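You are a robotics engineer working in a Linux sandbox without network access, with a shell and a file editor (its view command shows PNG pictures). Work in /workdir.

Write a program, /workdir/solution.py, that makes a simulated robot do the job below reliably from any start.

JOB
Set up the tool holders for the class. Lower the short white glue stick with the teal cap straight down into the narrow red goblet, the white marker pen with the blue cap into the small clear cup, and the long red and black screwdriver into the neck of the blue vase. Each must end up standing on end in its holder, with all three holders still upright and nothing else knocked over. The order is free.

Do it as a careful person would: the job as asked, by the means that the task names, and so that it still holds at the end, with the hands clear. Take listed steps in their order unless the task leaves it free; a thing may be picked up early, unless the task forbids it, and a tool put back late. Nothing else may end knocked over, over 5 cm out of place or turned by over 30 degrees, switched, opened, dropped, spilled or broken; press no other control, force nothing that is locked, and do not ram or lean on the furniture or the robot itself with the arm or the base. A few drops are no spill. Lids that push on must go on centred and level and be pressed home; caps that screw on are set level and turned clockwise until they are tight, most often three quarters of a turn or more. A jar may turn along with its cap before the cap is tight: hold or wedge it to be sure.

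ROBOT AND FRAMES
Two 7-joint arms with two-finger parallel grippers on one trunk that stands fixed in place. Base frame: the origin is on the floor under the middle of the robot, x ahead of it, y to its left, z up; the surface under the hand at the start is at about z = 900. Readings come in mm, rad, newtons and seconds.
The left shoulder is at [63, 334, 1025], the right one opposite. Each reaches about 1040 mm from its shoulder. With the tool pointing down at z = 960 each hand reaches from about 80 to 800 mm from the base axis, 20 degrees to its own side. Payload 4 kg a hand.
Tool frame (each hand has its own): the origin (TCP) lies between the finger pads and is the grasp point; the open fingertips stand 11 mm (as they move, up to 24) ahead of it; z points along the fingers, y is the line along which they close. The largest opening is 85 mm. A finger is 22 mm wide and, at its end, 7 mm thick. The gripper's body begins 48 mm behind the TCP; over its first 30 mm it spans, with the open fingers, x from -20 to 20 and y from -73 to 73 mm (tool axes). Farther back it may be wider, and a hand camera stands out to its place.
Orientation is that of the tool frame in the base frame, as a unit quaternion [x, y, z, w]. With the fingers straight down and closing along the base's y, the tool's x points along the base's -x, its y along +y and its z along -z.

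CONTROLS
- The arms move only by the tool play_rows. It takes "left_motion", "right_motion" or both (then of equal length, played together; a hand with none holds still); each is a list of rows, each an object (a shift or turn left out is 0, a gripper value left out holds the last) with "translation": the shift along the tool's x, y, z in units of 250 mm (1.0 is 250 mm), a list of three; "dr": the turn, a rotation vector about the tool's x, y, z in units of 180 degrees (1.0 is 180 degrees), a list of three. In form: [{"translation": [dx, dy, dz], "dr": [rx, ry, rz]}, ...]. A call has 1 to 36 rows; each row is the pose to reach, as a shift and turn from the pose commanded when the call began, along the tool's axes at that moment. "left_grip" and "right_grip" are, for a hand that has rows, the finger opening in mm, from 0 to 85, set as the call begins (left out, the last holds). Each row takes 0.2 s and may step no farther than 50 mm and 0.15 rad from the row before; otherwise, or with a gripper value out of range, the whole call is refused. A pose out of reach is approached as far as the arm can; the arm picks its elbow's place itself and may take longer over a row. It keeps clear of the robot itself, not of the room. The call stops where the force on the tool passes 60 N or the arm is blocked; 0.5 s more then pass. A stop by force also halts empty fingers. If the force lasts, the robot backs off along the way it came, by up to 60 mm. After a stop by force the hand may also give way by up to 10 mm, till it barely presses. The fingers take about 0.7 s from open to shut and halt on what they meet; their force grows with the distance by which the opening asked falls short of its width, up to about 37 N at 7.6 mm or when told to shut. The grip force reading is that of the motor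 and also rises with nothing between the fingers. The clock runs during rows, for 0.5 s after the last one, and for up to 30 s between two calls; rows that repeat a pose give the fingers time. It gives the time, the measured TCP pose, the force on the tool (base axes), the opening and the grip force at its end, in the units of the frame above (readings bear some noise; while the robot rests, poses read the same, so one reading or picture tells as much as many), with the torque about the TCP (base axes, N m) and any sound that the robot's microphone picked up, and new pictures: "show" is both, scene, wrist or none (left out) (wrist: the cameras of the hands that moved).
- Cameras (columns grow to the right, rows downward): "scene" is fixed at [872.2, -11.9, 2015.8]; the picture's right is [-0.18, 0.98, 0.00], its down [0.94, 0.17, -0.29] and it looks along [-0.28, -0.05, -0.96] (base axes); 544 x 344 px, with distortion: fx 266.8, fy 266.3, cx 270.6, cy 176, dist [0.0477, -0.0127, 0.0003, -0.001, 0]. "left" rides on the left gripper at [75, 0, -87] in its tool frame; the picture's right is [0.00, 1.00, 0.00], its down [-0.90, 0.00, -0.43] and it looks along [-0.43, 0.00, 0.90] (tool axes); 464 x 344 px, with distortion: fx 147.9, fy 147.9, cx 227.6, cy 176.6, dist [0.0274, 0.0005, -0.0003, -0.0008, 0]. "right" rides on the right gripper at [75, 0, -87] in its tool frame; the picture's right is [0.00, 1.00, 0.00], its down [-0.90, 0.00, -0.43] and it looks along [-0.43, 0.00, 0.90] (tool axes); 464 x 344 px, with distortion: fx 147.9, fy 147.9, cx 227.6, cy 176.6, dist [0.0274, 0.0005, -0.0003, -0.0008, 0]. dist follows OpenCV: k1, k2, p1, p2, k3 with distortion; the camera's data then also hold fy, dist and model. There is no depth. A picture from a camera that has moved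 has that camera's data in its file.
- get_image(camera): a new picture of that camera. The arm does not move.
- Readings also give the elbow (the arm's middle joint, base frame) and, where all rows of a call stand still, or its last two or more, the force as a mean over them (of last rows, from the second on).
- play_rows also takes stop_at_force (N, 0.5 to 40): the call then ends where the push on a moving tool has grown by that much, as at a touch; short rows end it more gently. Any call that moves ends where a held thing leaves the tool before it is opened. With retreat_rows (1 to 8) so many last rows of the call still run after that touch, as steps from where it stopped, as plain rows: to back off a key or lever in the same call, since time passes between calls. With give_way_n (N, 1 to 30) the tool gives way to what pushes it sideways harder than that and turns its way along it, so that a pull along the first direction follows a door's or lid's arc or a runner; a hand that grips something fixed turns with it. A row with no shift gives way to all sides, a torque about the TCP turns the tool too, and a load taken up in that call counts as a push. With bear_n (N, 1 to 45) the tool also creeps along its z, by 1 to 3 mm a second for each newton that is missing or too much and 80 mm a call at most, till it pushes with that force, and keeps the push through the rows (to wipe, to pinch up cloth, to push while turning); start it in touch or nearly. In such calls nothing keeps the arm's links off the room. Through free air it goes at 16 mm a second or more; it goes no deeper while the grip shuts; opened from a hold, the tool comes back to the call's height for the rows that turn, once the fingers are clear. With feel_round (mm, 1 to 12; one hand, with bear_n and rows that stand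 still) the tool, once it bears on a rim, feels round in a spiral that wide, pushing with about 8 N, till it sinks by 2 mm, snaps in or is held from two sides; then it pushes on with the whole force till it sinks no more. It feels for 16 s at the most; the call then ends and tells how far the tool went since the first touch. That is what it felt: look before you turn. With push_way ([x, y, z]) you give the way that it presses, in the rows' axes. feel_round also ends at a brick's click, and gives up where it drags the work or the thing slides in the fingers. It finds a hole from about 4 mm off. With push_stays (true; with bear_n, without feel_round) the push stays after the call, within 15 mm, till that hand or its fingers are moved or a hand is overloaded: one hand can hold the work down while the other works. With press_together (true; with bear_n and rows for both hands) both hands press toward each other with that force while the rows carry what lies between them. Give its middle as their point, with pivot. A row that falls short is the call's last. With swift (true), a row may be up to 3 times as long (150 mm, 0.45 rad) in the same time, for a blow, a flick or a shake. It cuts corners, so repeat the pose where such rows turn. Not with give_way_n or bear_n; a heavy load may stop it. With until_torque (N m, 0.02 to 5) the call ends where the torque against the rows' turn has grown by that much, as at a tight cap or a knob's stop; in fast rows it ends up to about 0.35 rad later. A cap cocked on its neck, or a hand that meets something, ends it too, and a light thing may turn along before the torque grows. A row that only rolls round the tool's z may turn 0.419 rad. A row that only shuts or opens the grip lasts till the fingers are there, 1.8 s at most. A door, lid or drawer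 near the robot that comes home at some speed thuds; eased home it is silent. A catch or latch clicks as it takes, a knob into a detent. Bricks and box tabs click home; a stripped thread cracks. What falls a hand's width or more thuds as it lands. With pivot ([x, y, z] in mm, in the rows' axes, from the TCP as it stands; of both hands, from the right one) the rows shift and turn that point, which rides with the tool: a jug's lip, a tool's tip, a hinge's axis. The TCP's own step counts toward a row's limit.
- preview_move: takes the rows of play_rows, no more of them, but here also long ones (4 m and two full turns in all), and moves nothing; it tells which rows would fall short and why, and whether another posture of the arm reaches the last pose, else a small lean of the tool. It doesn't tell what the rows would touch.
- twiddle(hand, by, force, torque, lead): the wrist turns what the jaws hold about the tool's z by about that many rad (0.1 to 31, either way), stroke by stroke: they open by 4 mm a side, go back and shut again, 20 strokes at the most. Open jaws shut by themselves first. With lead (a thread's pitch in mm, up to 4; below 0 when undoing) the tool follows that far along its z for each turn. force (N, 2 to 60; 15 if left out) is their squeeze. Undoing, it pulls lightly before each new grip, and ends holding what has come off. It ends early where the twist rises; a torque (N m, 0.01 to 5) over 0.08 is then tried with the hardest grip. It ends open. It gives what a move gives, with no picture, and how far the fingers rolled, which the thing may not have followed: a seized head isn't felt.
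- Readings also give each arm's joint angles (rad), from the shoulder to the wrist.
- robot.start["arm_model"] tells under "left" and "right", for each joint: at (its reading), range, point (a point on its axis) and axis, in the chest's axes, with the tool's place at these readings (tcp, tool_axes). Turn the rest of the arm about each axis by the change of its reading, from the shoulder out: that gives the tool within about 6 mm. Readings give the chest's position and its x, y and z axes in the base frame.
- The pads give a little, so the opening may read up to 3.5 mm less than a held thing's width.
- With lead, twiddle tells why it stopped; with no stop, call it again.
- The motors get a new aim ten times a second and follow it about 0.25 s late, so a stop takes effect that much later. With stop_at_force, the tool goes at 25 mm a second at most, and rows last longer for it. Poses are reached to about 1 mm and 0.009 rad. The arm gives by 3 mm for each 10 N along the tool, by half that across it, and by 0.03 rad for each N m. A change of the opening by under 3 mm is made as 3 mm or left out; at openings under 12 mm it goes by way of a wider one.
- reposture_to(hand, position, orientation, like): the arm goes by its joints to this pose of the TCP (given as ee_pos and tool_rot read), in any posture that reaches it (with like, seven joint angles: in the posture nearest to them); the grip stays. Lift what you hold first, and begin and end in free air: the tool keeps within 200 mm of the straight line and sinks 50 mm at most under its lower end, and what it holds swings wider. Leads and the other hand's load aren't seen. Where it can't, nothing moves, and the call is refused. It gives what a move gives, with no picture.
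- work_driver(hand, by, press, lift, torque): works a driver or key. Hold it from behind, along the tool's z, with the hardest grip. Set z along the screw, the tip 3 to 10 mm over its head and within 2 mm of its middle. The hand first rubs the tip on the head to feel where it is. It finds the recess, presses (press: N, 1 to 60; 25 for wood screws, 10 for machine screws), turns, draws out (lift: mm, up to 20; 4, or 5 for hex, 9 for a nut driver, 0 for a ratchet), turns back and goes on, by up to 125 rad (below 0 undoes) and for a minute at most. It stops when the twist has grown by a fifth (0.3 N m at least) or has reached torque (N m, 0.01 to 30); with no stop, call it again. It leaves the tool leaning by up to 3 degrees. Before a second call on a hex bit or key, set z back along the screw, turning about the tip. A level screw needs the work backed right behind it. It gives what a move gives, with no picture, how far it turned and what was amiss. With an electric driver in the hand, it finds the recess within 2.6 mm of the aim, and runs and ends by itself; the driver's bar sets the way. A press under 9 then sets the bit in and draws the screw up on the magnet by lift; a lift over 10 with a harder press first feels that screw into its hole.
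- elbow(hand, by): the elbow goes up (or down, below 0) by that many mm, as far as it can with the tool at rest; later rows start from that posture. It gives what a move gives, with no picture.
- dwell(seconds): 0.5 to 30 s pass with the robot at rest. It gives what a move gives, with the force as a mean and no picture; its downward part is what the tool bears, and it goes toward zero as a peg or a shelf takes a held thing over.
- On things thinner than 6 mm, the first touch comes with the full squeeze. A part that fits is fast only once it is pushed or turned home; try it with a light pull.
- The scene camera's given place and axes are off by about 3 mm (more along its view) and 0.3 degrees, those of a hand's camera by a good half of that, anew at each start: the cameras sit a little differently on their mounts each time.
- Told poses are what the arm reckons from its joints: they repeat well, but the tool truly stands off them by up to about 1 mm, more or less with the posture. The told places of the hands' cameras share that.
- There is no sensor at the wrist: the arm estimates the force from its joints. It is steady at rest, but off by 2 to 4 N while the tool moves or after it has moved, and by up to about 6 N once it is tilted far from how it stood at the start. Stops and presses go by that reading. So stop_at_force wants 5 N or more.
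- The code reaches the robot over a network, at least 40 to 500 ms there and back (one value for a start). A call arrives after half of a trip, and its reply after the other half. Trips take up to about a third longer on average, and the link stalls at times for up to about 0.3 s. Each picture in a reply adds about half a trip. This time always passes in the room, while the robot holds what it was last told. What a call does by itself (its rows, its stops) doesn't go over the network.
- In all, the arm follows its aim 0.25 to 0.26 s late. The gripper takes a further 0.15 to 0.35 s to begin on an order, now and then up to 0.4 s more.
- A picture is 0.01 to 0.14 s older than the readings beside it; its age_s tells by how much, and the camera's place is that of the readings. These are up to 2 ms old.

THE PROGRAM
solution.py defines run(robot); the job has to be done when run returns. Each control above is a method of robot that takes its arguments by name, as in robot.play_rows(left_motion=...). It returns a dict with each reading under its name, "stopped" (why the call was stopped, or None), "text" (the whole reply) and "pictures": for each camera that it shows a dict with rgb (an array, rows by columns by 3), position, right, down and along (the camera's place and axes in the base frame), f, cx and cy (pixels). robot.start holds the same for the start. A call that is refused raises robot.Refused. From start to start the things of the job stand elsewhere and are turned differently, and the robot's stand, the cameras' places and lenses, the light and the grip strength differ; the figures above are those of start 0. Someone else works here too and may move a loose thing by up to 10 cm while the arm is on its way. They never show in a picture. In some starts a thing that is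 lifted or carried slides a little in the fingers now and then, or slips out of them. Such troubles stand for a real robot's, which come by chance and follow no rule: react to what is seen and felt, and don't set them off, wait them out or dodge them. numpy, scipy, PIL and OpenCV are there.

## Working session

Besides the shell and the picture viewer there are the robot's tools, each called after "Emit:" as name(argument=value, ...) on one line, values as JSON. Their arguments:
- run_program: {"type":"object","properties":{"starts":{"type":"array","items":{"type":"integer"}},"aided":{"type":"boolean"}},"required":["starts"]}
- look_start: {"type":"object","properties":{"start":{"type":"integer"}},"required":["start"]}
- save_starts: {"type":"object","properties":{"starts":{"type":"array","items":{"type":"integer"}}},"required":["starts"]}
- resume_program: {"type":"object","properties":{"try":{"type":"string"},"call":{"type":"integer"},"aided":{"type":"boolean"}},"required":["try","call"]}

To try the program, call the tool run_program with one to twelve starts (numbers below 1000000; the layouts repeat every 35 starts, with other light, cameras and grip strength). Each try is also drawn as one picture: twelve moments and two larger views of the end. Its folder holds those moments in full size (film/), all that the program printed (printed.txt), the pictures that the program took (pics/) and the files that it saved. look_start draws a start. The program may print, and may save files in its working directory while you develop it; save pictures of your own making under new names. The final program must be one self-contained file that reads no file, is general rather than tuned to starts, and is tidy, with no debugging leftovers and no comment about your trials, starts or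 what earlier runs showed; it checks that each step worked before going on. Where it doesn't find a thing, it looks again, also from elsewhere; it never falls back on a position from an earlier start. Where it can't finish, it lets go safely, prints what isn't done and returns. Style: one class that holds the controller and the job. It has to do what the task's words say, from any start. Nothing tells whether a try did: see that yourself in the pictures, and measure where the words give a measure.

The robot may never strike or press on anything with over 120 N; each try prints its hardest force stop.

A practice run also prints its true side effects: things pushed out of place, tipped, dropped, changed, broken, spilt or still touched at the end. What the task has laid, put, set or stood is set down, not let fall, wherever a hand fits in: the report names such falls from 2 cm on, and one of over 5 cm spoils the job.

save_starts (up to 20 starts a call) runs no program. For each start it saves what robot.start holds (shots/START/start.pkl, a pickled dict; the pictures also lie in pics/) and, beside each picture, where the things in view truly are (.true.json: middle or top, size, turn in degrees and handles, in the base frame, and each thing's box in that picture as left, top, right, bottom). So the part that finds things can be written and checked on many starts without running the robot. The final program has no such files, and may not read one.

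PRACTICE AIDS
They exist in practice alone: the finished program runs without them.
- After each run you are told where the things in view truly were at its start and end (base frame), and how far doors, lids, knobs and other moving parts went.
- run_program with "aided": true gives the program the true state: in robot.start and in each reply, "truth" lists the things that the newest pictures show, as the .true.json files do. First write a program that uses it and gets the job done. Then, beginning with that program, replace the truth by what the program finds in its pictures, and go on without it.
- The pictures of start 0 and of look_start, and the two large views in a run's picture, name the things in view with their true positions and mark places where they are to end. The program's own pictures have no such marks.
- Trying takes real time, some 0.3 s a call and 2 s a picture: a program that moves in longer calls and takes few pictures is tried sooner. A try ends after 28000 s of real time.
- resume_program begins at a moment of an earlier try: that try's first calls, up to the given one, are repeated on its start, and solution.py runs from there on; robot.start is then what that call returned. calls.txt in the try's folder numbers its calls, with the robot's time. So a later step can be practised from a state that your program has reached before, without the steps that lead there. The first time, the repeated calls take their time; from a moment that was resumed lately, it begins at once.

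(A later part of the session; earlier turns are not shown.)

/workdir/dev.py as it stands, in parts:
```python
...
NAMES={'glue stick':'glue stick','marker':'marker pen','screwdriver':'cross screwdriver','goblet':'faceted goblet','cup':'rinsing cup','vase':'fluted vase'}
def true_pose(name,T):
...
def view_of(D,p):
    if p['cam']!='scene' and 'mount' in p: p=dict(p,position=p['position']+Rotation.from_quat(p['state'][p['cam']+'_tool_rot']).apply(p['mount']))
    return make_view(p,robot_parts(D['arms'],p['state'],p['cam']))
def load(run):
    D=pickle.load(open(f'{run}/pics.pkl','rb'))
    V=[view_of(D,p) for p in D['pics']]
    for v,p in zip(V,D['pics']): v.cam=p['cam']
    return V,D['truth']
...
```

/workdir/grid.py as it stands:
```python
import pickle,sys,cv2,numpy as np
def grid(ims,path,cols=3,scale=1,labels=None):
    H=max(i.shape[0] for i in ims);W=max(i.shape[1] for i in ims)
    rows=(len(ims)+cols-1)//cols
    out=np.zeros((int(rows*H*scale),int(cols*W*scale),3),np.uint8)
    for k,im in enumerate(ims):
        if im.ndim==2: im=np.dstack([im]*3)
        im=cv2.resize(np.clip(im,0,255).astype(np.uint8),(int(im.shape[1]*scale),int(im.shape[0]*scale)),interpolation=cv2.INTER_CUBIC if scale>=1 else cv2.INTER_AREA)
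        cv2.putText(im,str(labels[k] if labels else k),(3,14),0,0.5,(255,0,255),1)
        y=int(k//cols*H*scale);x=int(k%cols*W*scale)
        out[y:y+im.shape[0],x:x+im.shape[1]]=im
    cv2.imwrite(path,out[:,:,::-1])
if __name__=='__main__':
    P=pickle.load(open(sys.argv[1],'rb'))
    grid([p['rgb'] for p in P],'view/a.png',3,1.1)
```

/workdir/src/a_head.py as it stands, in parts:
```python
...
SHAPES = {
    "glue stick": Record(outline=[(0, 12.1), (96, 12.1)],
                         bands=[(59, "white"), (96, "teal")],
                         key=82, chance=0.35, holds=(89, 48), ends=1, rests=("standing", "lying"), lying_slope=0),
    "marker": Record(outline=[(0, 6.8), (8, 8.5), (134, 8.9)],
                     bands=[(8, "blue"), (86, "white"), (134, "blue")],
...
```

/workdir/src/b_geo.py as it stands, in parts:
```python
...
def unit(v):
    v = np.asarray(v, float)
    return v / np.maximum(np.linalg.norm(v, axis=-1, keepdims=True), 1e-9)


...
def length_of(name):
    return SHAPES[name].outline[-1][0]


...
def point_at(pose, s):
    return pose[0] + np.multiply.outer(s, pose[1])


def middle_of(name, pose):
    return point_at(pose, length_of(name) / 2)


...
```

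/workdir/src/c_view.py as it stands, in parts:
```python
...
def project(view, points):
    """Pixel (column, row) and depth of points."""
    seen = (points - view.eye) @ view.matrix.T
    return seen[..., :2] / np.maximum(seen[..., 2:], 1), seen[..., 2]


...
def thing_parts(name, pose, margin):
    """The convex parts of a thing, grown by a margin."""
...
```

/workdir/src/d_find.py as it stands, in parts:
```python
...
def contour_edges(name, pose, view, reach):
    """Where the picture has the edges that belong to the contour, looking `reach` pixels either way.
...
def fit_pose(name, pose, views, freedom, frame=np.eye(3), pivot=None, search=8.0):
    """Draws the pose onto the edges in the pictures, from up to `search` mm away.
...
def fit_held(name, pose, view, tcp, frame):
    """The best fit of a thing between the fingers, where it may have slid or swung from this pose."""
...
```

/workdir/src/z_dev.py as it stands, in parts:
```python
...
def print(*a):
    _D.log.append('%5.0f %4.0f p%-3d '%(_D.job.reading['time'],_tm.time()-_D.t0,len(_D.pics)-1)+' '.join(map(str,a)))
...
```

```bash
cd /workdir && cat show2.py && cat src/d_find.py && python3 show2.py 016s24:58 016s24:59 016s24:60 016s24:63
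```

```text
# show2.py RUN:i RUN:j ... 
exec(open('/workdir/show.py').read().split("if __name__")[0])
ims=[];C={}
A=sys.argv[1:]
S=1.6 if len(A)<=4 else 1.1 if len(A)<=9 else 0.85
for a in A:
    r,i=a.split(':')
    if r not in C: C[r]=pickle.load(open(glob.glob(f'/workdir/runs/{r.replace("s","_start")}')[0]+'/pics.pkl','rb'))
    ims.append(overlay(C[r],int(i),S))
w=max(i.shape[1] for i in ims); ims=[np.pad(i,((0,0),(0,w-i.shape[1]),(0,0))) for i in ims]
grid(ims,'/workdir/view/a.png',2 if len(A)<=4 else 3 if len(A)<=9 else 4,1,A)


# ---------------------------------------------------------------- finding things

def likeness(colour, tone):
    middle, spread = np.float32(TONES[colour])
    return np.exp(-0.5 * np.maximum((((tone - middle) / spread) ** 2).sum(-1) - 1, 0))


def edge_evidence(colour, inner, outer):
    """How much (0 to 1) two tones look like the inside and outside of a part of this colour."""
    if colour in TONES:
        return likeness(colour, inner) * (1 - 0.85 * likeness(colour, outer))
    greyer = (inner - outer) @ GREY
    if colour == "steel":
        return np.interp(greyer, [0.04, 0.2, 0.7, 1], [0, 1, 1, 0])
    darker = np.maximum(outer[..., 2] - inner[..., 2], 0)
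    return (np.interp(greyer + 0.45 * darker, [0.025, 0.065], [0, 1]) * np.interp(darker, [0.28, 0.45], [1, 0])
            * np.interp(outer @ GREY, [0.15, 0.3], [1, 0]))


def is_clear(name):
    return SHAPES[name].bands[0][1] == "clear"


def band_at(name, s):
    return np.searchsorted([end for end, _ in SHAPES[name].bands[:-1]], s)


def band_evidence(name, band, inner, outer):
    """edge_evidence for rows of tones, each by the colour of its band."""
    evidence = np.zeros(inner.shape[:-1], np.float32)
    for i, (_, colour) in enumerate(SHAPES[name].bands):
        evidence[band == i] = edge_evidence(colour, inner[band == i], outer[band == i])
    return evidence


def rough_scores(name, feet, axes, views, slack=6):
    """How well many poses agree with the pictures, judged by a few points in and round each."""
    length = length_of(name)
    s = np.r_[np.linspace(0.04, 0.96, 9).repeat(2), 0, 1] * length
    side, end = np.r_[np.tile([1, -1], 9), 0, 0], np.r_[np.zeros(18), -1, 1]
    radius, band = radius_at(name, s), band_at(name, s)
    total, weight = np.zeros((2, len(s), len(feet)), np.float32)
    for view in views:
        sight = feet + axes * length / 2 - view.eye
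        across = unit(np.cross(axes, sight))
        beyond = np.cross(axes, across) * np.sign((sight * axes).sum(1, keepdims=True))
        out = side[:, None, None] * across + end[:, None, None] * beyond
        pixels = [project(view, feet + np.multiply.outer(s + way * end, axes)
                          + np.maximum(radius + way, 0)[:, None, None] * out)[0] for way in (-slack, slack)]
        seen = sample(view.valid, pixels[0]) * sample(view.valid, pixels[1])
        seen *= feet[:, 2] + np.outer(s, axes[:, 2]) > view.floor
        seen *= np.minimum(2.5 * view.focal / np.linalg.norm(sight, axis=1), 1.5)
        total += seen * band_evidence(name, band, *(sample(view.tone, p) for p in pixels))
        weight += seen
    shares = [(total[band == i].sum(0) / (weight[band == i] + 0.3).sum(0) + 0.03) ** np.mean(band == i)
              for i in set(band)]
    return np.prod(shares, 0)


def contour(name, pose, eye):
    """Points of the outline and of the bands' borders that are seen from the eye.

    With each come the way along the contour, a way out of its band, and that band.
    """
    foot, axis = pose
    height = (eye - foot) @ axis
    toward = eye - foot - height * axis
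    off = max(np.linalg.norm(toward), 1e-3)
    toward = unit(toward + 1e-4 * np.cross(axis, [0.6, 0.8, 0.1]))
    length = length_of(name)
    profile = np.array([(0, 0), *SHAPES[name].outline, (length, 0)], float)
    steps = unit(np.diff(profile, axis=0))

    def facing(s, radius, angle, step):
        return step[..., 0] * (off * np.cos(angle) - radius) - step[..., 1] * (height - s)

    s = np.arange(1.5, length, 3.0)
    step = steps[np.searchsorted(profile[:, 0], s) - 1]
    cos = (radius_at(name, s) + step[:, 1] / step[:, 0] * (height - s)) / off
    # Rows: s, angle round the axis, (ds, dr, round) along the contour, (ds, dr) outward.
    rows = [(at, sign * np.arccos(c), *d, 0, -d[1], d[0])
            for at, c, d in zip(s, cos, step) if abs(c) < 1 for sign in (1, -1)]
    for (at, radius), before, after in zip(profile[1:-1], steps, steps[1:]):
        if before[0] * after[1] < before[1] * after[0]:
            angles = np.arange(0, 2 * np.pi, 3 / radius)
            rim = (facing(at, radius, angles, before) * facing(at, radius, angles, after) < 0) | is_clear(name)
            outward = (0, 1) if is_clear(name) else unit(before - after)
            rows += [(at, angle, 0, 0, 1, *outward) for angle in angles[rim]]
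    outline_rows = len(rows)
    for at, _ in SHAPES[name].bands[:-1]:
        angles = np.linspace(-1, 1, 7)
        front = facing(at, radius_at(name, at), angles, np.array([1.0, 0])) > 0.25 * np.hypot(off, height - at)
        rows += [(at + 0.01, angle, 0, 0, 1, -1, 0) for angle in angles[front]]
    s, angle, *ways = np.array(rows).T[..., None]
    radial = toward * np.cos(angle) + np.cross(axis, toward) * np.sin(angle)
    points = foot + s * axis + radius_at(name, s) * radial
    along = ways[0] * axis + ways[1] * radial + ways[2] * np.cross(axis, radial)
    outward = ways[3] * axis + ways[4] * radial

    travel = np.arange(-length, length, 4.0)
    probes = points[:, None] + unit(eye - points)[:, None] * travel[:, None] - foot
    up = probes @ axis
    within = (up > 0.5) & (up < length - 0.5) & ((probes ** 2).sum(2) - up ** 2 < (radius_at(name, up) - 0.7) ** 2)
    within[outline_rows:, travel < 3] = False
    seen = ~within.any(1) | is_clear(name)
    return points[seen], along[seen], outward[seen], band_at(name, s[seen, 0])


def contour_edges(name, pose, view, reach):
    """Where the picture has the edges that belong to the contour, looking `reach` pixels either way.

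    Gives per contour point: its place, how its offset changes with its place, the offset of the
    edge in pixels, how sure that is (0 to 1), its band, and the whole contour's number of points.
    """
    points, along, outward, band = contour(name, pose, view.eye)
    pixels, depth = project(view, points)
    normal = unit(project(view, points + along)[0] - pixels)[:, ::-1] * [1, -1]
    normal *= np.sign((normal * (project(view, points + outward)[0] - pixels)).sum(1, keepdims=True))
    offsets = np.arange(-round(2 * reach) - 4, round(2 * reach) + 5) / 2
    line = pixels[:, None] + normal[:, None] * offsets[:, None]
    valid = sample(view.valid, line) > 0.99
    seen = valid[:, abs(offsets) <= 2].all(1) & (depth > 15) & (points[:, 2] > view.floor)
    tone, rgb, valid = sample(view.tone, line[seen]), sample(view.rgb, line[seen]), valid[seen]
    evidence = band_evidence(name, band[seen], tone[:, :-8], tone[:, 8:]) * valid[:, :-8] * valid[:, 8:]
    strength = np.linalg.norm(rgb[:, 2:-6] - rgb[:, 6:-2], axis=2)
    weight = np.sqrt(evidence) * strength ** 3 * np.exp(-2 * (offsets[4:-4] / reach) ** 2) + 1e-9
    weight /= weight.sum(1, keepdims=True)
    slope = (normal @ view.matrix[:2] - (normal * pixels).sum(1, keepdims=True) * view.matrix[2]) / depth[:, None]
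    return points[seen], slope[seen], weight @ offsets[4:-4], (weight * evidence).sum(1), band[seen], len(seen)


def fit_pose(name, pose, views, freedom, frame=np.eye(3), pivot=None, search=8.0):
    """Draws the pose onto the edges in the pictures, from up to `search` mm away.

    freedom gives the shifts along and the turns about the frame's axes that are to be expected.
    The result has the pose, its score (0 to 1), how many whole contours' worth was in sight, and
    how far the two together put it beyond chance.
    """
    pivot = middle_of(name, pose) if pivot is None else pivot
    views = [over_wood(view) for view in views] if is_clear(name) else views
    stiffness = np.diag(1 / np.maximum(freedom, 1e-4) ** 2)
    change, now = np.zeros(6), pose
    for span in search * np.array([1, 1, 0.7, 0.5, 0.35, 0.25, 0, 0, 0]):
        normal, pull = stiffness.copy(), -stiffness @ change
        sure_of, seen_of, sighted = *np.zeros((2, len(SHAPES[name].bands))), 0.0
        for view in views:
            scale = view.focal / np.linalg.norm(middle_of(name, now) - view.eye)
            points, slope, offset, sure, band, count = contour_edges(name, now, view, max(span * scale, 2.5))
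            rows = np.hstack([slope @ frame, np.cross(points - pivot - frame @ change[:3], slope) @ frame])
            weight = 0.3 * sure / (1 + (offset / max(span * scale / 2, 1)) ** 2)
            normal += rows.T @ (rows * weight[:, None])
            pull += rows.T @ (1.3 * offset * weight)
            np.add.at(sure_of, band, scale * sure * np.exp(-0.5 * (offset / max(1.2, 1.2 * scale)) ** 2))
            np.add.at(seen_of, band, scale)
            sighted += len(band) / max(count, 1)
        change += np.linalg.solve(normal, pull)
        turn = Rotation.from_rotvec(frame @ change[3:])
        now = pivot + frame @ change[:3] + turn.apply(pose[0] - pivot), turn.apply(pose[1])
    score = np.prod((sure_of / (seen_of + 1e-6) + 0.02) ** (seen_of / (seen_of.sum() + 1e-6))) * (sighted > 0.1)
    support = (score - SHAPES[name].chance) * np.sqrt(min(sighted, 3))
    return Record(pose=now, score=score, sighted=sighted, support=support)


def fit_resting(name, pose, views, search=8.0):
    return fit_pose(name, pose, views, [30, 30, 0.8, 0, 0, 0.3], search=search)


def fit_propped(name, pose, views):
    """Like fit_resting, for a thing that may lie on or lean against something; that is less likely."""
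    fit = fit_pose(name, pose, views, [30, 30, 10, 0.2, 0.2, 0.3], search=12)
    fit.support -= 0.1
    return fit


def find_resting(name, views, middle=(0, 0), within=1150, tries=6):
    """The best fits of the thing at rest on the bench within this distance of a place."""
    x, y = np.meshgrid(*[np.arange(-within, within, 6.0)] * 2)
    cells = np.dstack([x + middle[0], y + middle[1], 0 * x])
    inside = (np.hypot(x, y) < within) & (cells[..., 0] > -150) & (np.linalg.norm(cells, axis=2) > 220)
    key, colour = SHAPES[name].key, SHAPES[name].bands[band_at(name, SHAPES[name].key)][1]
    feet, axes = [], []
    for rest in SHAPES[name].rests:
        ways = {"standing": UP[None], "inverted": -UP[None], "lying": lying_axes(name, 36)}[rest]
        spots = cells[inside] + UP * point_at(bench_pose(name, 0, ways[0]), key)
        total, weight = np.zeros((2, len(spots)))
        for view in views:
            pixels = project(view, spots)[0]
            total += sample(key_map(view, colour) * view.valid, pixels)
            weight += sample(view.valid, pixels)
        share = np.zeros(inside.shape)
        share[inside] = total / (weight + 0.5)
        standing_out = (share - 0.6 * ndimage.uniform_filter(share, 21))[inside]
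        spots = spots[np.argsort(-standing_out)[:min((standing_out > 0.2).sum(), 3000, 30000 // len(ways))]]
        feet.append((spots[:, None] - key * ways).reshape(-1, 3))
        axes.append(np.tile(ways, (len(spots), 1)))
    feet, axes = np.concatenate(feet), np.concatenate(axes)
    scores, fits = rough_scores(name, feet, axes, views), []
    least = 0.55 * scores.max(initial=0.2)
    while len(fits) < tries and scores.max(initial=0) > least:
        best = scores.argmax()
        fits.append(fit_resting(name, (feet[best], axes[best]), views))
        scores[(np.linalg.norm(feet + key * axes - point_at((feet[best], axes[best]), key), axis=1) < 30)
               & (axes @ axes[best] > 0.9)] = 0
    return sorted(fits, key=lambda fit: -fit.support)


def fit_held(name, pose, view, tcp, frame):
    """The best fit of a thing between the fingers, where it may have slid or swung from this pose."""
    pinch = point_at(pose, (tcp + 14 * frame[:, 2] - pose[0]) @ pose[1])
    swing, slide, shift = combinations(np.radians(np.arange(-88, 89, 4)), np.arange(-36, 37, 6), [-8, -4, 0, 4, 8])
    turn = Rotation.from_rotvec(np.outer(swing, frame[:, 1]))
    feet = pinch + turn.apply(point_at(pose, slide) + np.outer(shift, np.cross(pose[1], frame[:, 1])) - pinch)
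    axes = turn.apply(pose[1])
    best = (rough_scores(name, feet, axes, [view], 3) - 0.1 * abs(swing) - 0.001 * (abs(slide) + abs(shift))).argmax()
    same, moved = (fit_pose(name, start, [view], [5, 2, 5, 0.02, 0.15, 0.02], frame, pinch, 5)
                   for start in (pose, (feet[best], axes[best])))
    return moved if moved.score > same.score + 0.06 else same


def fit_stowed(name, holder, holder_pose, depth, views):
    """The best fit of a tool that stands in its holder, with its lower end at this depth."""
    mouth, room = point_at(holder_pose, length_of(holder)), radius_at(holder, length_of(holder)) - 9
    views = [Record(**{**vars(view), "floor": mouth[2] - 12}) for view in views]
    x, y, foot_x, foot_y, rise = combinations(*[np.linspace(-room, room, 9)] * 2, *[[-0.5, 0, 0.5]] * 2, [-8, 0, 8])
    feet = point_at(holder_pose, depth + rise) + room * np.stack([foot_x, foot_y, 0 * x], 1)
    axes = unit(mouth + np.stack([x, y, 0 * x], 1) - feet)
    fits = []
    for feet, axes in ((feet, axes), (feet + length_of(name) * axes, -axes))[:SHAPES[name].ends]:
        best = rough_scores(name, feet, axes, views, 4).argmax()
        fits.append(fit_pose(name, (feet[best], axes[best]), views, [6, 6, 6, 0.1, 0.1, 0.1], pivot=mouth))
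    return max(fits, key=lambda fit: fit.score)


def key_map(view, colour):
    """How much each pixel looks like this colour."""
    if colour in TONES:
        return likeness(colour, view.tone)
    grey = cv2.GaussianBlur(view.tone @ GREY, (0, 0), 1.5)
    wooden = np.float32(abs(grey) < 0.2)
    around = cv2.blur(grey * wooden, (71, 71)) / (cv2.blur(wooden, (71, 71)) + 0.01)
    return np.float32(np.interp(grey - around, [0.02, 0.08, 0.33, 0.45], [0, 1, 1, 0]))
```

View /workdir/view/a.png

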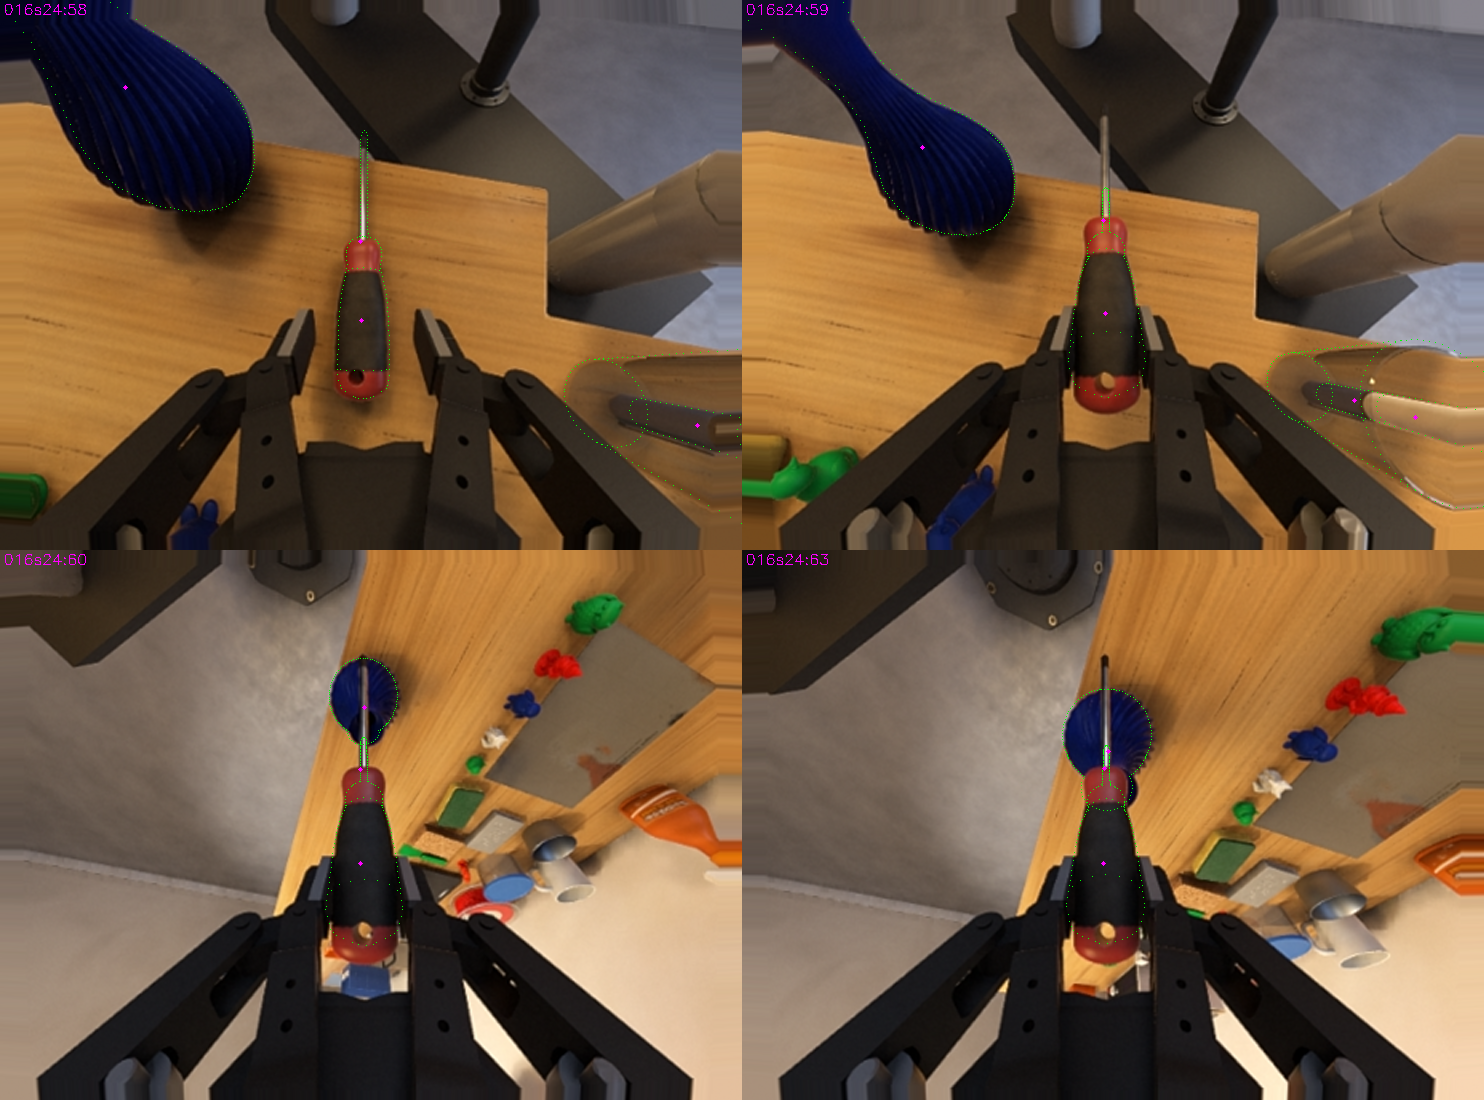

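```bash
cd /workdir && cat dev.py && cat src/c_view.py && ls runs && nproc
```

```text
import glob,pickle,time,sys,os
for f in sorted(glob.glob('/workdir/src/[a-y]_*.py')): exec(compile(open(f).read(),f,'exec'))
from grid import grid
NAMES={'glue stick':'glue stick','marker':'marker pen','screwdriver':'cross screwdriver','goblet':'faceted goblet','cup':'rinsing cup','vase':'fluted vase'}
def true_pose(name,T):
    t=T.get(NAMES[name])
    if t is None: return None
    c=np.array(t['centre']);L=length_of(name)
    if name=='marker' and t['tilt']==0: u=level(np.radians(t['yaw']))
    elif name=='screwdriver': u=unit(np.array(t['handles'][0])-c) if t['tilt'] else -level(np.radians(t['yaw']))
    elif t['tilt']==0: u=UP
    elif t['tilt']==180: u=-UP
    else: return None
    if abs(u[2])==1 and t['foot_top_z'][0]==900: c[2]=900+L/2
    return c-u*L/2,u
def view_of(D,p):
    if p['cam']!='scene' and 'mount' in p: p=dict(p,position=p['position']+Rotation.from_quat(p['state'][p['cam']+'_tool_rot']).apply(p['mount']))
    return make_view(p,robot_parts(D['arms'],p['state'],p['cam']))
def load(run):
    D=pickle.load(open(f'{run}/pics.pkl','rb'))
    V=[view_of(D,p) for p in D['pics']]
    for v,p in zip(V,D['pics']): v.cam=p['cam']
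    return V,D['truth']
SURV=sorted(glob.glob('/workdir/runs/00[56]_*'))
def topview(P,V,lo=(100,-700),hi=(1200,1000),res=2.5):
    X,Y=np.meshgrid(np.arange(hi[0],lo[0],-res),np.arange(hi[1],lo[1],-res),indexing='ij')
    im=sample(V.rgb,project(V,np.dstack([X,Y,X*0+900]))[0]).mean(2,keepdims=True).repeat(3,2)*0.7
    P=P[np.argsort(P[:,2])]
    col=cv2.applyColorMap((np.sqrt(np.clip((P[:,2]-900)/400,0,1))*255).astype(np.uint8)[:,None],cv2.COLORMAP_JET)[:,0,::-1]
    for p,c in zip(P,col): cv2.circle(im,(int((hi[1]-p[1])/res),int((hi[0]-p[0])/res)),1,c.tolist(),-1)
    return im
def job_at(run,i):
    run=glob.glob(f'/workdir/runs/{run}*')[0]
    D=pickle.load(open(run+'/pics.pkl','rb'))
    j=HolderJob(Record(start=D['start']));p=D['pics'][i]
    j.reading=p['state'];j.poses=dict(p['poses']);j.load=p['load'];j.hand=p['cam']
    cells=map_cells()
    j.field=distance_field(D['points'],D.get('closed',cells[...,0]>5000))
    j.parked={h:np.array(D['pics'][3]['state'][h+'_joint angles']) for h in HANDS}
    j.bare=D.get('bare')
    return j,D
def survey_of(run):
    """scene view, calibrated hand views and truth of the first survey of a run"""
    D=pickle.load(open(run+'/pics.pkl','rb'));P=D['pics']
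    if os.path.exists(run+'/log.txt'):
        last=[int(l.split()[2][1:]) for l in open(run+'/log.txt') if ' find vase' in l and int(l.split()[5])>5][0]
    else: last=len(P)-1
    P=P[3:last+1]
    V=[view_of(D,dict(p,mount=np.zeros(3))) for p in P]
    for h in HANDS:
        W=[v for v,p in zip(V,P) if p['cam']==h]
        for v,p in zip(V,P):
            if p['cam']==h: v.tool=np.array(p['state'][h+'_ee_pos']),Rotation.from_quat(p['state'][h+'_tool_rot']).as_matrix()
        if len(W)>3:
            e=mount_error(W)
            for v in W: v.eye+=v.tool[1]@e
    T=dict(D['truth']);T.update(P[-1].get('T',{}))
    return [v for v,p in zip(V,P) if p['cam']=='scene'][0],[v for v,p in zip(V,P) if p['cam']!='scene'],T


# ---------------------------------------------------------------- pictures

def project(view, points):
    """Pixel (column, row) and depth of points."""
    seen = (points - view.eye) @ view.matrix.T
    return seen[..., :2] / np.maximum(seen[..., 2:], 1), seen[..., 2]


def rays(view):
    """The step along each pixel's line of sight for 1 mm of depth."""
    rows, columns = np.indices(view.valid.shape)
    return np.dstack([columns, rows, np.ones_like(rows)]) @ np.linalg.inv(view.matrix).T


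def sample(image, pixels):
    """Interpolated values of the image at the pixels, 0 outside of it."""
    flat = pixels.reshape(-1, 2)
    padded = np.zeros((len(flat) // 1024 + 1, 1024, 2), np.float32)
    padded.reshape(-1, 2)[:len(flat)] = np.clip(flat, -9, 9999)
    values = cv2.remap(image, padded, None, cv2.INTER_LINEAR)
    return values.reshape(-1, *image.shape[2:])[:len(flat)].reshape(pixels.shape[:-1] + image.shape[2:])


def cover(mask, view, corners):
    """Marks in the mask the pixels that the convex hull of the corners takes up."""
    pixels, depth = project(view, corners)
    if (depth > 5).sum() > 2:
        hull = cv2.convexHull(np.round(np.clip(pixels[depth > 5], -9999, 9999) * 8).astype(np.int32))
        cv2.fillConvexPoly(mask, hull, 1, shift=3)


def gripper_parts(opening):
    """Corners, in the tool frame, of the convex parts of the gripper that its own camera sees."""
    half, tip = opening / 2, fingertip(opening)
    slabs = [(11, [(half, tip), (half + 8, tip), (half + 10, tip - 38), (half, tip - 38)]),
             (13.5, [(half + 2, tip - 50), (half + 6, tip - 22), (half + 14, tip - 22), (half + 31, tip - 48)]),
             (19.5, [(half + 1, tip - 42), (half + 8, tip - 38), (half + 14, tip - 46), (20, -84), (5, -76)]),
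             (13.5, [(half + 19, tip - 50), (half + 26, tip - 44), (half + 33, tip - 50), (68, -88), (50, -88)]),
             (21, [(0, -65), (22, -65), (30, -90), (0, -90)]),
             (37, [(0, -62), (9, -62), (17, -72), (30, -110), (0, -110)])]
    return [np.array([(x, side * y, z) for x in (-wide, wide) for y, z in outline])
            for wide, outline in slabs for side in (1, -1)]


def make_view(picture, in_the_way):
    """The picture without distortion, with its colours told against those of the wooden bench.

    in_the_way lists convex parts of the robot; the pixels that they hide are not valid.
    """
    inner = np.array([[picture["f"], 0, picture["cx"] - 0.5], [0, picture["fy"], picture["cy"] - 0.5], [0, 0, 1]])
    axes = np.linalg.svd([picture["right"], picture["down"], picture["along"]])
    height, width = picture["rgb"].shape[:2]
    maps = cv2.initUndistortRectifyMap(inner, np.array(picture["dist"], float), None, inner, (width, height),
                                       cv2.CV_32FC1)
    rgb = np.clip(cv2.remap(picture["rgb"].astype(np.float32), *maps, cv2.INTER_CUBIC,
                            borderMode=cv2.BORDER_REPLICATE), 0, 255)
    view = Record(eye=np.array(picture["position"], float), matrix=inner @ axes[0] @ axes[2], focal=picture["f"],
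                  rgb=rgb, floor=0)
    hidden = np.zeros((height, width), np.uint8)
    for corners in in_the_way:
        cover(hidden, view, corners)
    inside = (maps[0] > 1) & (maps[0] < width - 2) & (maps[1] > 1) & (maps[1] < height - 2)
    view.valid = (inside & (cv2.dilate(hidden, np.ones((5, 5), np.uint8)) == 0)).astype(np.float32)

    red, green, blue = cv2.split(np.log(cv2.GaussianBlur(rgb, (0, 0), 0.6) + 12))
    tone = np.dstack([red - green, blue - green, np.maximum(np.maximum(red, green), blue)])
    wooden = (view.valid > 0) & (abs(tone[..., 0] - 0.3) < 0.2) & (abs(tone[..., 1] + 0.6) < 0.3) & (green > 4.2)
    view.wood = np.median(tone[wooden], 0) if wooden.sum() > 500 else np.float32([0.3, -0.6, 5.3])
    view.tone = tone - view.wood
    return view


def mount_error(views):
    """How far a hand camera sits off its told place (tool axes), judged by where it sees the open finger pads."""
    corners = np.array([(12, -24), (12, 12), (-12, 12), (-12, -24)])
    x, z = np.concatenate([np.linspace(*pair, 12)[2:-2] for pair in zip(corners, corners[1:])]).T
    edges = np.concatenate([np.stack([x, 0 * x + y, z], 1) for y in (43.5, -43.5)])
    shades = [np.log(view.rgb.mean(2) + 12) for view in views]
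    slope = np.mean([np.minimum(np.hypot(cv2.Sobel(shade, -1, 1, 0), cv2.Sobel(shade, -1, 0, 1)), 3)
                     for shade in shades], 0)
    errors = np.stack(combinations(*[np.arange(-6, 6.1, 0.3)] * 3), 1)
    tcp, frame = views[0].tool
    pixels = project(views[0], tcp + (edges - errors[:, None]) @ frame.T)[0]
    return errors[sample(cv2.GaussianBlur(slope, (0, 0), 0.7), pixels).sum(1).argmax()]


def robot_parts(arms, reading, camera):
    """The convex parts of the robot that may hide things from this camera."""
    spokes = unit([(x, y, z) for x in (-1, 0, 1) for y in (-1, 0, 1) for z in (-1, 0, 1)])
    parts = []
    for hand, arm in arms.items():
        opening = reading[hand + "_width"]
        tool_balls = np.zeros((0, 4)) if hand == camera else np.vstack([hand_balls(opening), finger_balls(opening)])
        middles, radii = arm_balls(arm, reading[hand + "_joint angles"], tool_balls)
        parts += [middle + radius * spokes for middle, radius in zip(middles[0], radii)]
        if hand == camera:
            turn = Rotation.from_quat(reading[hand + "_tool_rot"])
            parts += [turn.apply(part) + reading[hand + "_ee_pos"] for part in gripper_parts(opening)]
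    return parts


def thing_parts(name, pose, margin):
    """The convex parts of a thing, grown by a margin."""
    first = unit(np.cross(pose[1], [0.6, 0.7, 0.3]))
    spokes = Rotation.from_rotvec(np.outer(np.arange(16) * np.pi / 8, pose[1])).apply(first)
    s, radius = np.array(SHAPES[name].outline, float).T
    s[[0, -1]] += [-margin, margin]
    rings = point_at(pose, s)[:, None] + (radius[:, None, None] + margin) * spokes
    return list(np.concatenate([rings[:-1], rings[1:]], 1))


def over_wood(view):
    """The view of the bench's wood alone, bare or behind clear plastic, without soft shadows."""
    valid = view.valid * ((abs(view.tone @ GREY - 0.03) < 0.37) & (abs(view.tone) < [0.22, 0.5, 0.9]).all(2))
    around = cv2.GaussianBlur(np.dstack([view.tone * valid[..., None], valid + 1e-3]), (0, 0), 5)
    return Record(**{**vars(view), "valid": valid, "tone": 1.3 * (view.tone - around[..., :3] / around[..., 3:])})


def without(view, parts):
    """The view with the pixels that these convex parts take up made invalid."""
    hidden = np.zeros(view.valid.shape, np.uint8)
    for corners in parts:
        cover(hidden, view, corners)
    return Record(**{**vars(view), "valid": view.valid * (hidden == 0)})
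003_start9
004_start0
005_start0
005_start12
005_start18
005_start9
006_start100
006_start103
006_start71
006_start73
006_start80
006_start84
006_start86
006_start87
006_start96
006_start97
007_start1
008_start1
009_start1
009_start2
009_start3
010_start3
011_start1
011_start2
011_start3
012_start16
012_start18
012_start2
012_start26
012_start3
013_start16
014_start3
015_start16
016_start12
016_start18
016_start24
016_start26
016_start3
016_start9
2
```

```bash
cd /workdir && cat > held.py <<'E'
from dev import *
H=[]
for run in sorted(glob.glob('runs/0*')):
    if run<'runs/009' or not os.path.exists(run+'/pics.pkl'): continue
    D=pickle.load(open(run+'/pics.pkl','rb'))
    for i,p in enumerate(D['pics']):
        if p.get('load'): H.append(dict(p,run=run[5:],i=i,arms=D['arms']))
pickle.dump(H,open('held.pkl','wb'))
import collections
print(collections.Counter((p['load'].name,p['cam']=='scene') for p in H))
for n in ('marker','screwdriver','glue stick'):
    p=[p for p in H if p['load'].name==n and p['run'].startswith('016')][2]; print(p['T'][NAMES[n]])
E
python3 held.py; grep -h " held " runs/01[1-6]*/log.txt | wc -l
```

```text
Counter({('screwdriver', False): 205, ('marker', False): 99, ('glue stick', False): 92, ('goblet', False): 24, ('glue stick', True): 20, ('screwdriver', True): 14, ('goblet', True): 8, ('marker', True): 8})
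{'name': 'marker pen', 'centre': [371.0, -307.0, 1065.0], 'size': [135.0, 20.0, 18.0], 'yaw': 27.0, 'tilt': 91, 'foot_top_z': [998.0, 1133.0]}
{'name': 'cross screwdriver', 'centre': [55.0, -677.0, 1163.0], 'size': [204.0, 34.0, 31.0], 'yaw': 148.0, 'tilt': 87, 'foot_top_z': [1060.0, 1266.0], 'handles': [[58.0, -678.0, 1219.0]]}
{'name': 'glue stick', 'centre': [855.0, -527.0, 1083.0], 'size': [25.0, 24.0, 97.0], 'yaw': -97.0, 'tilt': 1, 'foot_top_z': [1035.0, 1132.0]}
263
```

```bash
cd /workdir && cat > h1.py <<'E'
from dev import *
H=pickle.load(open('held.pkl','rb'))
def tool_of(p,hand): return np.array(p['state'][hand+'_ee_pos']),Rotation.from_quat(p['state'][hand+'_tool_rot']).as_matrix()
def draw(name,pose,V,S=4,box=(170,50,290,280)):
    im=cv2.resize(V.rgb*(0.55+0.45*V.valid[...,None]),None,fx=S,fy=S,interpolation=cv2.INTER_CUBIC).clip(0,255).astype(np.uint8)
    pts,slope,off,sure,band,cnt=contour_edges(name,pose,V,2.5)
    scale=V.focal/np.linalg.norm(middle_of(name,pose)-V.eye)
    g=sure*np.exp(-0.5*(off/max(1.2,1.2*scale))**2)
    for q,s in zip(project(V,pts)[0],g): cv2.circle(im,tuple(np.round((q+.5)*S-.5).astype(int).tolist()),2,(int(255*(1-s)),int(255*s),255*int(s<.3)),-1)
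    print([(SHAPES[name].bands[b][1],int((band==b).sum()),round(float(sure[band==b].mean()),2),round(float(g[band==b].mean()),2)) for b in sorted(set(band))])
    return im[box[1]*S:box[3]*S,box[0]*S:box[2]*S]
if __name__=='__main__':
    ims=[]
    for i in (59,60):
        p=[p for p in H if p['run']=='016_start24' and p['i']==i][0]
        V=view_of(p,p);tcp,fr=tool_of(p,p['cam']);n=p['load'].name
        bel=tcp+fr@p['load'].grip[0],fr@p['load'].grip[1];tr=true_pose(n,p['T'])
        for nm,ps in(('bel',bel),('true',tr)):
            pinch=point_at(ps,(tcp+14*fr[:,2]-ps[0])@ps[1])
            f=fit_pose(n,ps,[V],[5,2,5,.02,.15,.02],fr,pinch,5)
            print(i,nm,'start foot',((ps[0]-tcp)@fr).round(1),'fit',round(f.score,2),((f.pose[0]-tcp)@fr).round(1),((point_at(f.pose,160)-tcp)@fr).round(1))
            ims.append(draw(n,f.pose,V,3))
    grid(ims,'view/a.png',4,1,['']*4)
E
python3 h1.py
```

```text
59 bel start foot [123.   -1.1 118.8] fit 0.4 [117.    0.2 123.3] [-0.4  0.5 14.5]
[('steel', 63, 0.38, 0.23), ('coral', 26, 0.66, 0.62), ('black', 22, 0.72, 0.69), ('coral', 12, 0.55, 0.49)]
59 true start foot [123.1  -3.3 122.1] fit 0.39 [ 1.171e+02 -1.000e-01  1.232e+02] [-0.4  0.5 14.6]
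[('steel', 63, 0.36, 0.23), ('coral', 26, 0.66, 0.62), ('black', 22, 0.72, 0.69), ('coral', 12, 0.55, 0.5)]
60 bel start foot [ 57.6  -0.4 167.3] fit 0.48 [ 58.1   0.3 168.2] [ 9.7  0.9 15.7]
[('steel', 59, 0.79, 0.66), ('coral', 28, 0.4, 0.23), ('black', 29, 0.7, 0.62), ('coral', 13, 0.2, 0.17)]
60 true start foot [124.6  -1.4 119.7] fit 0.61 [115.5  -3.9 125.1] [ 0.6  1.6 13.9]
[('steel', 63, 0.71, 0.56), ('coral', 26, 0.82, 0.68), ('black', 22, 0.68, 0.64), ('coral', 13, 0.56, 0.46)]
```

View /workdir/view/a.png

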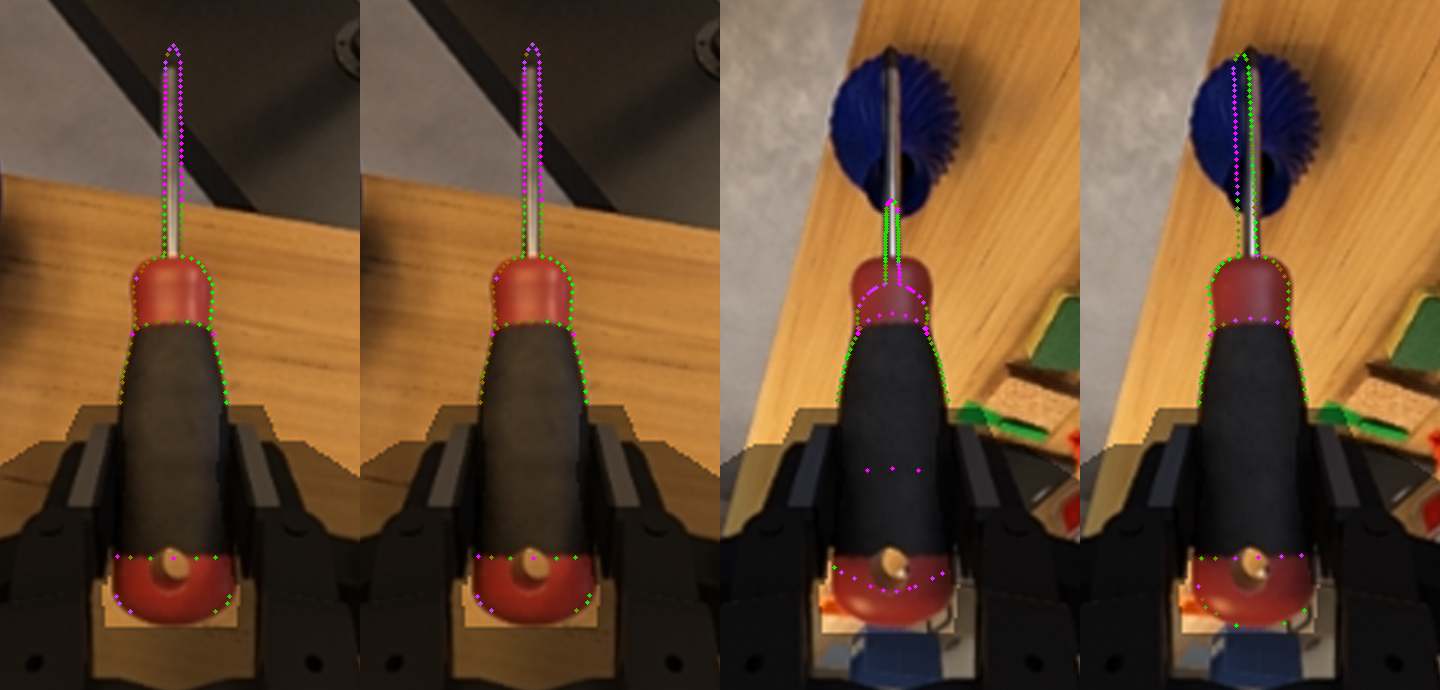

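```bash
cd /workdir && cat > h2.py <<'E'
from h1 import *
from multiprocessing import Pool
def err(n,pose,T):
    t=T[NAMES[n]];P=np.concatenate(thing_parts(n,pose,0))
    e=[np.linalg.norm(middle_of(n,pose)-t['centre']),abs(P[:,2].min()-t['foot_top_z'][0])-3,abs(P[:,2].max()-t['foot_top_z'][1])-3]
    if n in('glue stick','goblet'): e.append(abs(np.arccos(np.clip(pose[1][2],-1,1))-np.radians(t['tilt']))*length_of(n)*.8)
    if n=='screwdriver': e.append(np.linalg.norm(np.cross(pose[1],unit(np.array(t['handles'][0])-t['centre'])))*150-2)
    return max(e)
def one(p):
    cv2.setNumThreads(1)
    V=view_of(p,p);tcp,fr=tool_of(p,p['cam']);n=p['load'].name
    bel=tcp+fr@p['load'].grip[0],fr@p['load'].grip[1]
    out=[err(n,bel,p['T'])]
    rng=np.random.default_rng(p['i'])
    for k in range(3):
        ps=bel
        if k:
            pinch=tcp+14*fr[:,2];R=Rotation.from_rotvec(fr[:,1]*rng.uniform(-.5,.5)*(k==2))
            ps=pinch+R.apply(bel[0]-pinch+bel[1]*rng.uniform(-20,20)+np.cross(bel[1],fr[:,1])*rng.uniform(-7,7)),R.apply(bel[1])
        f=fit_held(n,ps,V,tcp,fr)
        out+=[err(n,f.pose,p['T']),f.score]
    return out
S=[p for p in H if p['cam']!='scene' and NAMES[p['load'].name] in p['T'] and np.linalg.norm(np.array(p['T'][NAMES[p['load'].name]]['centre'])-tool_of(p,p['cam'])[0])<110 and p['state'][p['cam']+'_width']>10]
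import collections
cnt=collections.Counter();S2=[]
for p in S:
    cnt[p['run'],p['load'].name]+=1
    if cnt[p['run'],p['load'].name]<=14: S2.append(p)
S=S2
if __name__=='__main__':
    t0=time.time()
    with Pool(2) as pool: R=np.array(pool.map(one,S,4))
    pickle.dump(R,open('h2.pkl','wb'))
    N=np.array([p['load'].name for p in S])
    for n in sorted(set(N)):
        r=R[N==n];print(n,len(r),'score',np.percentile(r[:,2],[0,10,50]).round(2),'|',*[f'{w}: med {np.median(r[:,c]):.1f} p90 {np.percentile(r[:,c],90):.1f} >8:{(r[:,c]>8).sum()} >14:{(r[:,c]>14).sum()} |' for w,c in(('prior',0),('same',1),('slid',3),('swung',5))])
    bad=[(p,r) for p,r in zip(S,R) if r[[1,3,5]].max()>11]
    for p,r in bad[:int(sys.argv[1]) if sys.argv[1:] else 0]: print(p['run'].replace('_start','s')+':%d'%p['i'],p['load'].name,r.round(2).tolist())
    print(len(bad),'bad',time.time()-t0)
E
OMP_NUM_THREADS=1 OPENBLAS_NUM_THREADS=1 python3 h2.py 25
```

```text
glue stick 64 score [0.18 0.27 0.67] | prior: med 2.1 p90 4.2 >8:3 >14:2 | same: med 2.0 p90 3.8 >8:5 >14:3 | slid: med 2.8 p90 26.2 >8:15 >14:11 | swung: med 3.2 p90 25.4 >8:18 >14:17 |
goblet 24 score [0.1  0.23 0.65] | prior: med 8.6 p90 23.7 >8:12 >14:9 | same: med 6.7 p90 21.7 >8:11 >14:8 | slid: med 7.8 p90 18.2 >8:12 >14:7 | swung: med 13.4 p90 33.2 >8:16 >14:11 |
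marker 78 score [0.09 0.28 0.62] | prior: med 3.0 p90 5.3 >8:1 >14:1 | same: med 2.8 p90 5.3 >8:1 >14:1 | slid: med 3.1 p90 7.0 >8:5 >14:2 | swung: med 4.1 p90 15.7 >8:21 >14:12 |
screwdriver 123 score [0.24 0.42 0.62] | prior: med 6.3 p90 16.6 >8:42 >14:17 | same: med 6.8 p90 15.0 >8:45 >14:15 | slid: med 8.6 p90 26.5 >8:67 >14:31 | swung: med 10.7 p90 36.9 >8:78 >14:42 |
009s1:46 marker [7.84, 7.66, 0.72, 6.93, 0.72, 14.67, 0.65]
009s1:83 screwdriver [3.95, 10.0, 0.83, 9.8, 0.83, 14.37, 0.81]
009s1:84 screwdriver [10.16, 7.31, 0.86, 26.91, 0.56, 15.32, 0.69]
009s1:86 screwdriver [7.24, 3.06, 0.48, 39.42, 0.47, 11.31, 0.49]
009s1:90 screwdriver [7.75, 9.18, 0.83, 9.65, 0.83, 19.01, 0.78]
009s1:91 screwdriver [8.85, 7.94, 0.82, 12.39, 0.81, 7.55, 0.82]
009s1:92 screwdriver [8.32, 7.35, 0.8, 7.66, 0.8, 13.43, 0.78]
009s1:98 screwdriver [3.6, 5.96, 0.78, 5.35, 0.78, 17.55, 0.74]
009s1:101 screwdriver [6.13, 4.76, 0.38, 47.81, 0.44, 62.5, 0.46]
009s2:53 screwdriver [2.68, 6.68, 0.75, 6.46, 0.75, 12.4, 0.54]
009s2:55 screwdriver [6.55, 4.84, 0.64, 4.9, 0.64, 37.89, 0.61]
009s2:56 screwdriver [3.7, 4.53, 0.42, 69.34, 0.37, 1.98, 0.42]
009s2:57 screwdriver [3.63, 1.76, 0.41, 1.62, 0.42, 16.02, 0.38]
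009s2:60 screwdriver [6.75, 6.6, 0.79, 6.77, 0.79, 19.67, 0.5]
009s2:71 screwdriver [7.01, 5.35, 0.71, 5.48, 0.71, 26.07, 0.47]
009s2:72 screwdriver [3.88, 5.61, 0.67, 5.16, 0.68, 18.37, 0.65]
009s2:73 screwdriver [8.56, 1.49, 0.42, 1.16, 0.45, 67.95, 0.37]
009s3:40 marker [3.91, 3.54, 0.72, 5.93, 0.64, 13.21, 0.64]
009s3:59 screwdriver [4.57, 7.96, 0.79, 15.69, 0.8, 15.93, 0.8]
009s3:61 screwdriver [4.49, 7.38, 0.57, 11.04, 0.57, 10.54, 0.56]
009s3:62 screwdriver [4.52, 2.97, 0.54, 4.95, 0.54, 21.31, 0.45]
009s3:65 screwdriver [5.96, 5.51, 0.79, 5.45, 0.79, 17.62, 0.82]
009s3:66 screwdriver [3.84, 5.4, 0.78, 12.0, 0.78, 5.09, 0.77]
009s3:67 screwdriver [8.24, 7.96, 0.76, 14.31, 0.77, 15.56, 0.78]
009s3:68 screwdriver [8.0, 8.08, 0.75, 16.41, 0.77, 16.5, 0.77]
120 bad 20.700019359588623
```

```bash
cd /workdir && cat > h3.py <<'E'
from h2 import *
R=pickle.load(open('h2.pkl','rb'))
n=sys.argv[1];c=int(sys.argv[2]);thr=float(sys.argv[3])
L=[(p,r) for p,r in zip(S,R) if (p['load'].name.startswith(n) or (n=='x' and p['load'].name!='screwdriver')) and r[c]>thr]
L=[L[int(i)] for i in np.unique(np.linspace(0,len(L)-1,12).round())]
ims=[];lab=[]
import io,contextlib
for p,r in L:
    V=view_of(p,p);tcp,fr=tool_of(p,p['cam']);nm=p['load'].name
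    bel=tcp+fr@p['load'].grip[0],fr@p['load'].grip[1];f=fit_held(nm,bel,V,tcp,fr)
    with contextlib.redirect_stdout(io.StringIO()): ims.append(draw(nm,f.pose,V,2,(170,30,290,290)))
    t=p['T'][NAMES[nm]]
    lab.append(p['run'].replace('_start','s')+':%d'%p['i'])
    print(lab[-1],nm,r.round(1).tolist(),'centre err tool',((middle_of(nm,f.pose)-t['centre'])@fr).round(1).tolist(),*(['tip',((f.pose[0]-true_pose(nm,p['T'])[0])@fr).round(0).tolist()] if nm=='screwdriver' else []))
grid(ims,'view/a.png',6,1,lab)
E
python3 h3.py screw 1 10
```

```text
011s3:82 screwdriver [26.7, 12.4, 0.7, 10.8, 0.7, 14.0, 0.7] centre err tool [-3.4, 0.2, -2.1] tip [-11.0, 1.0, 4.0]
013s16:80 screwdriver [68.2, 78.2, 0.4, 76.0, 0.1, 97.3, 0.1] centre err tool [14.2, 1.3, -26.3] tip [-37.0, 2.0, -4.0]
013s16:102 screwdriver [16.9, 14.5, 0.6, 13.5, 0.6, 15.4, 0.6] centre err tool [-2.2, -2.9, -3.1] tip [-1.0, -8.0, -4.0]
013s16:106 screwdriver [14.9, 15.1, 0.5, 17.5, 0.4, 24.3, 0.4] centre err tool [0.1, -3.0, -5.3] tip [8.0, -8.0, -11.0]
015s16:102 screwdriver [21.7, 11.3, 0.5, 11.0, 0.5, 13.8, 0.5] centre err tool [-4.8, -0.2, 0.1] tip [-5.0, -3.0, 0.0]
015s16:107 screwdriver [8.7, 15.1, 0.4, 15.2, 0.4, 9.9, 0.4] centre err tool [-6.7, 0.2, 1.1] tip [-16.0, -1.0, 8.0]
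016s18:76 screwdriver [63.4, 61.7, 0.5, 69.3, 0.5, 59.3, 0.5] centre err tool [-15.9, 0.0, 9.6] tip [-50.0, 1.0, 37.0]
016s18:79 screwdriver [43.9, 19.6, 0.7, 18.8, 0.7, 17.9, 0.7] centre err tool [-3.4, 1.7, 0.3] tip [-6.0, 2.0, 4.0]
016s18:81 screwdriver [10.3, 10.5, 0.8, 10.0, 0.8, 11.0, 0.8] centre err tool [-4.0, 0.7, -0.1] tip [-6.0, 1.0, 3.0]
016s24:62 screwdriver [76.1, 83.4, 0.4, 84.0, 0.5, 93.5, 0.4] centre err tool [-22.9, 2.6, 17.6] tip [-74.0, 4.0, 49.0]
016s3:62 screwdriver [4.4, 10.3, 0.8, 11.5, 0.8, 11.5, 0.8] centre err tool [-5.3, -0.2, 0.9] tip [-12.0, 1.0, 6.0]
016s9:61 screwdriver [14.9, 16.4, 0.8, 23.2, 0.7, 8.7, 0.8] centre err tool [-6.6, 0.2, 3.8] tip [-13.0, -1.0, 12.0]
```

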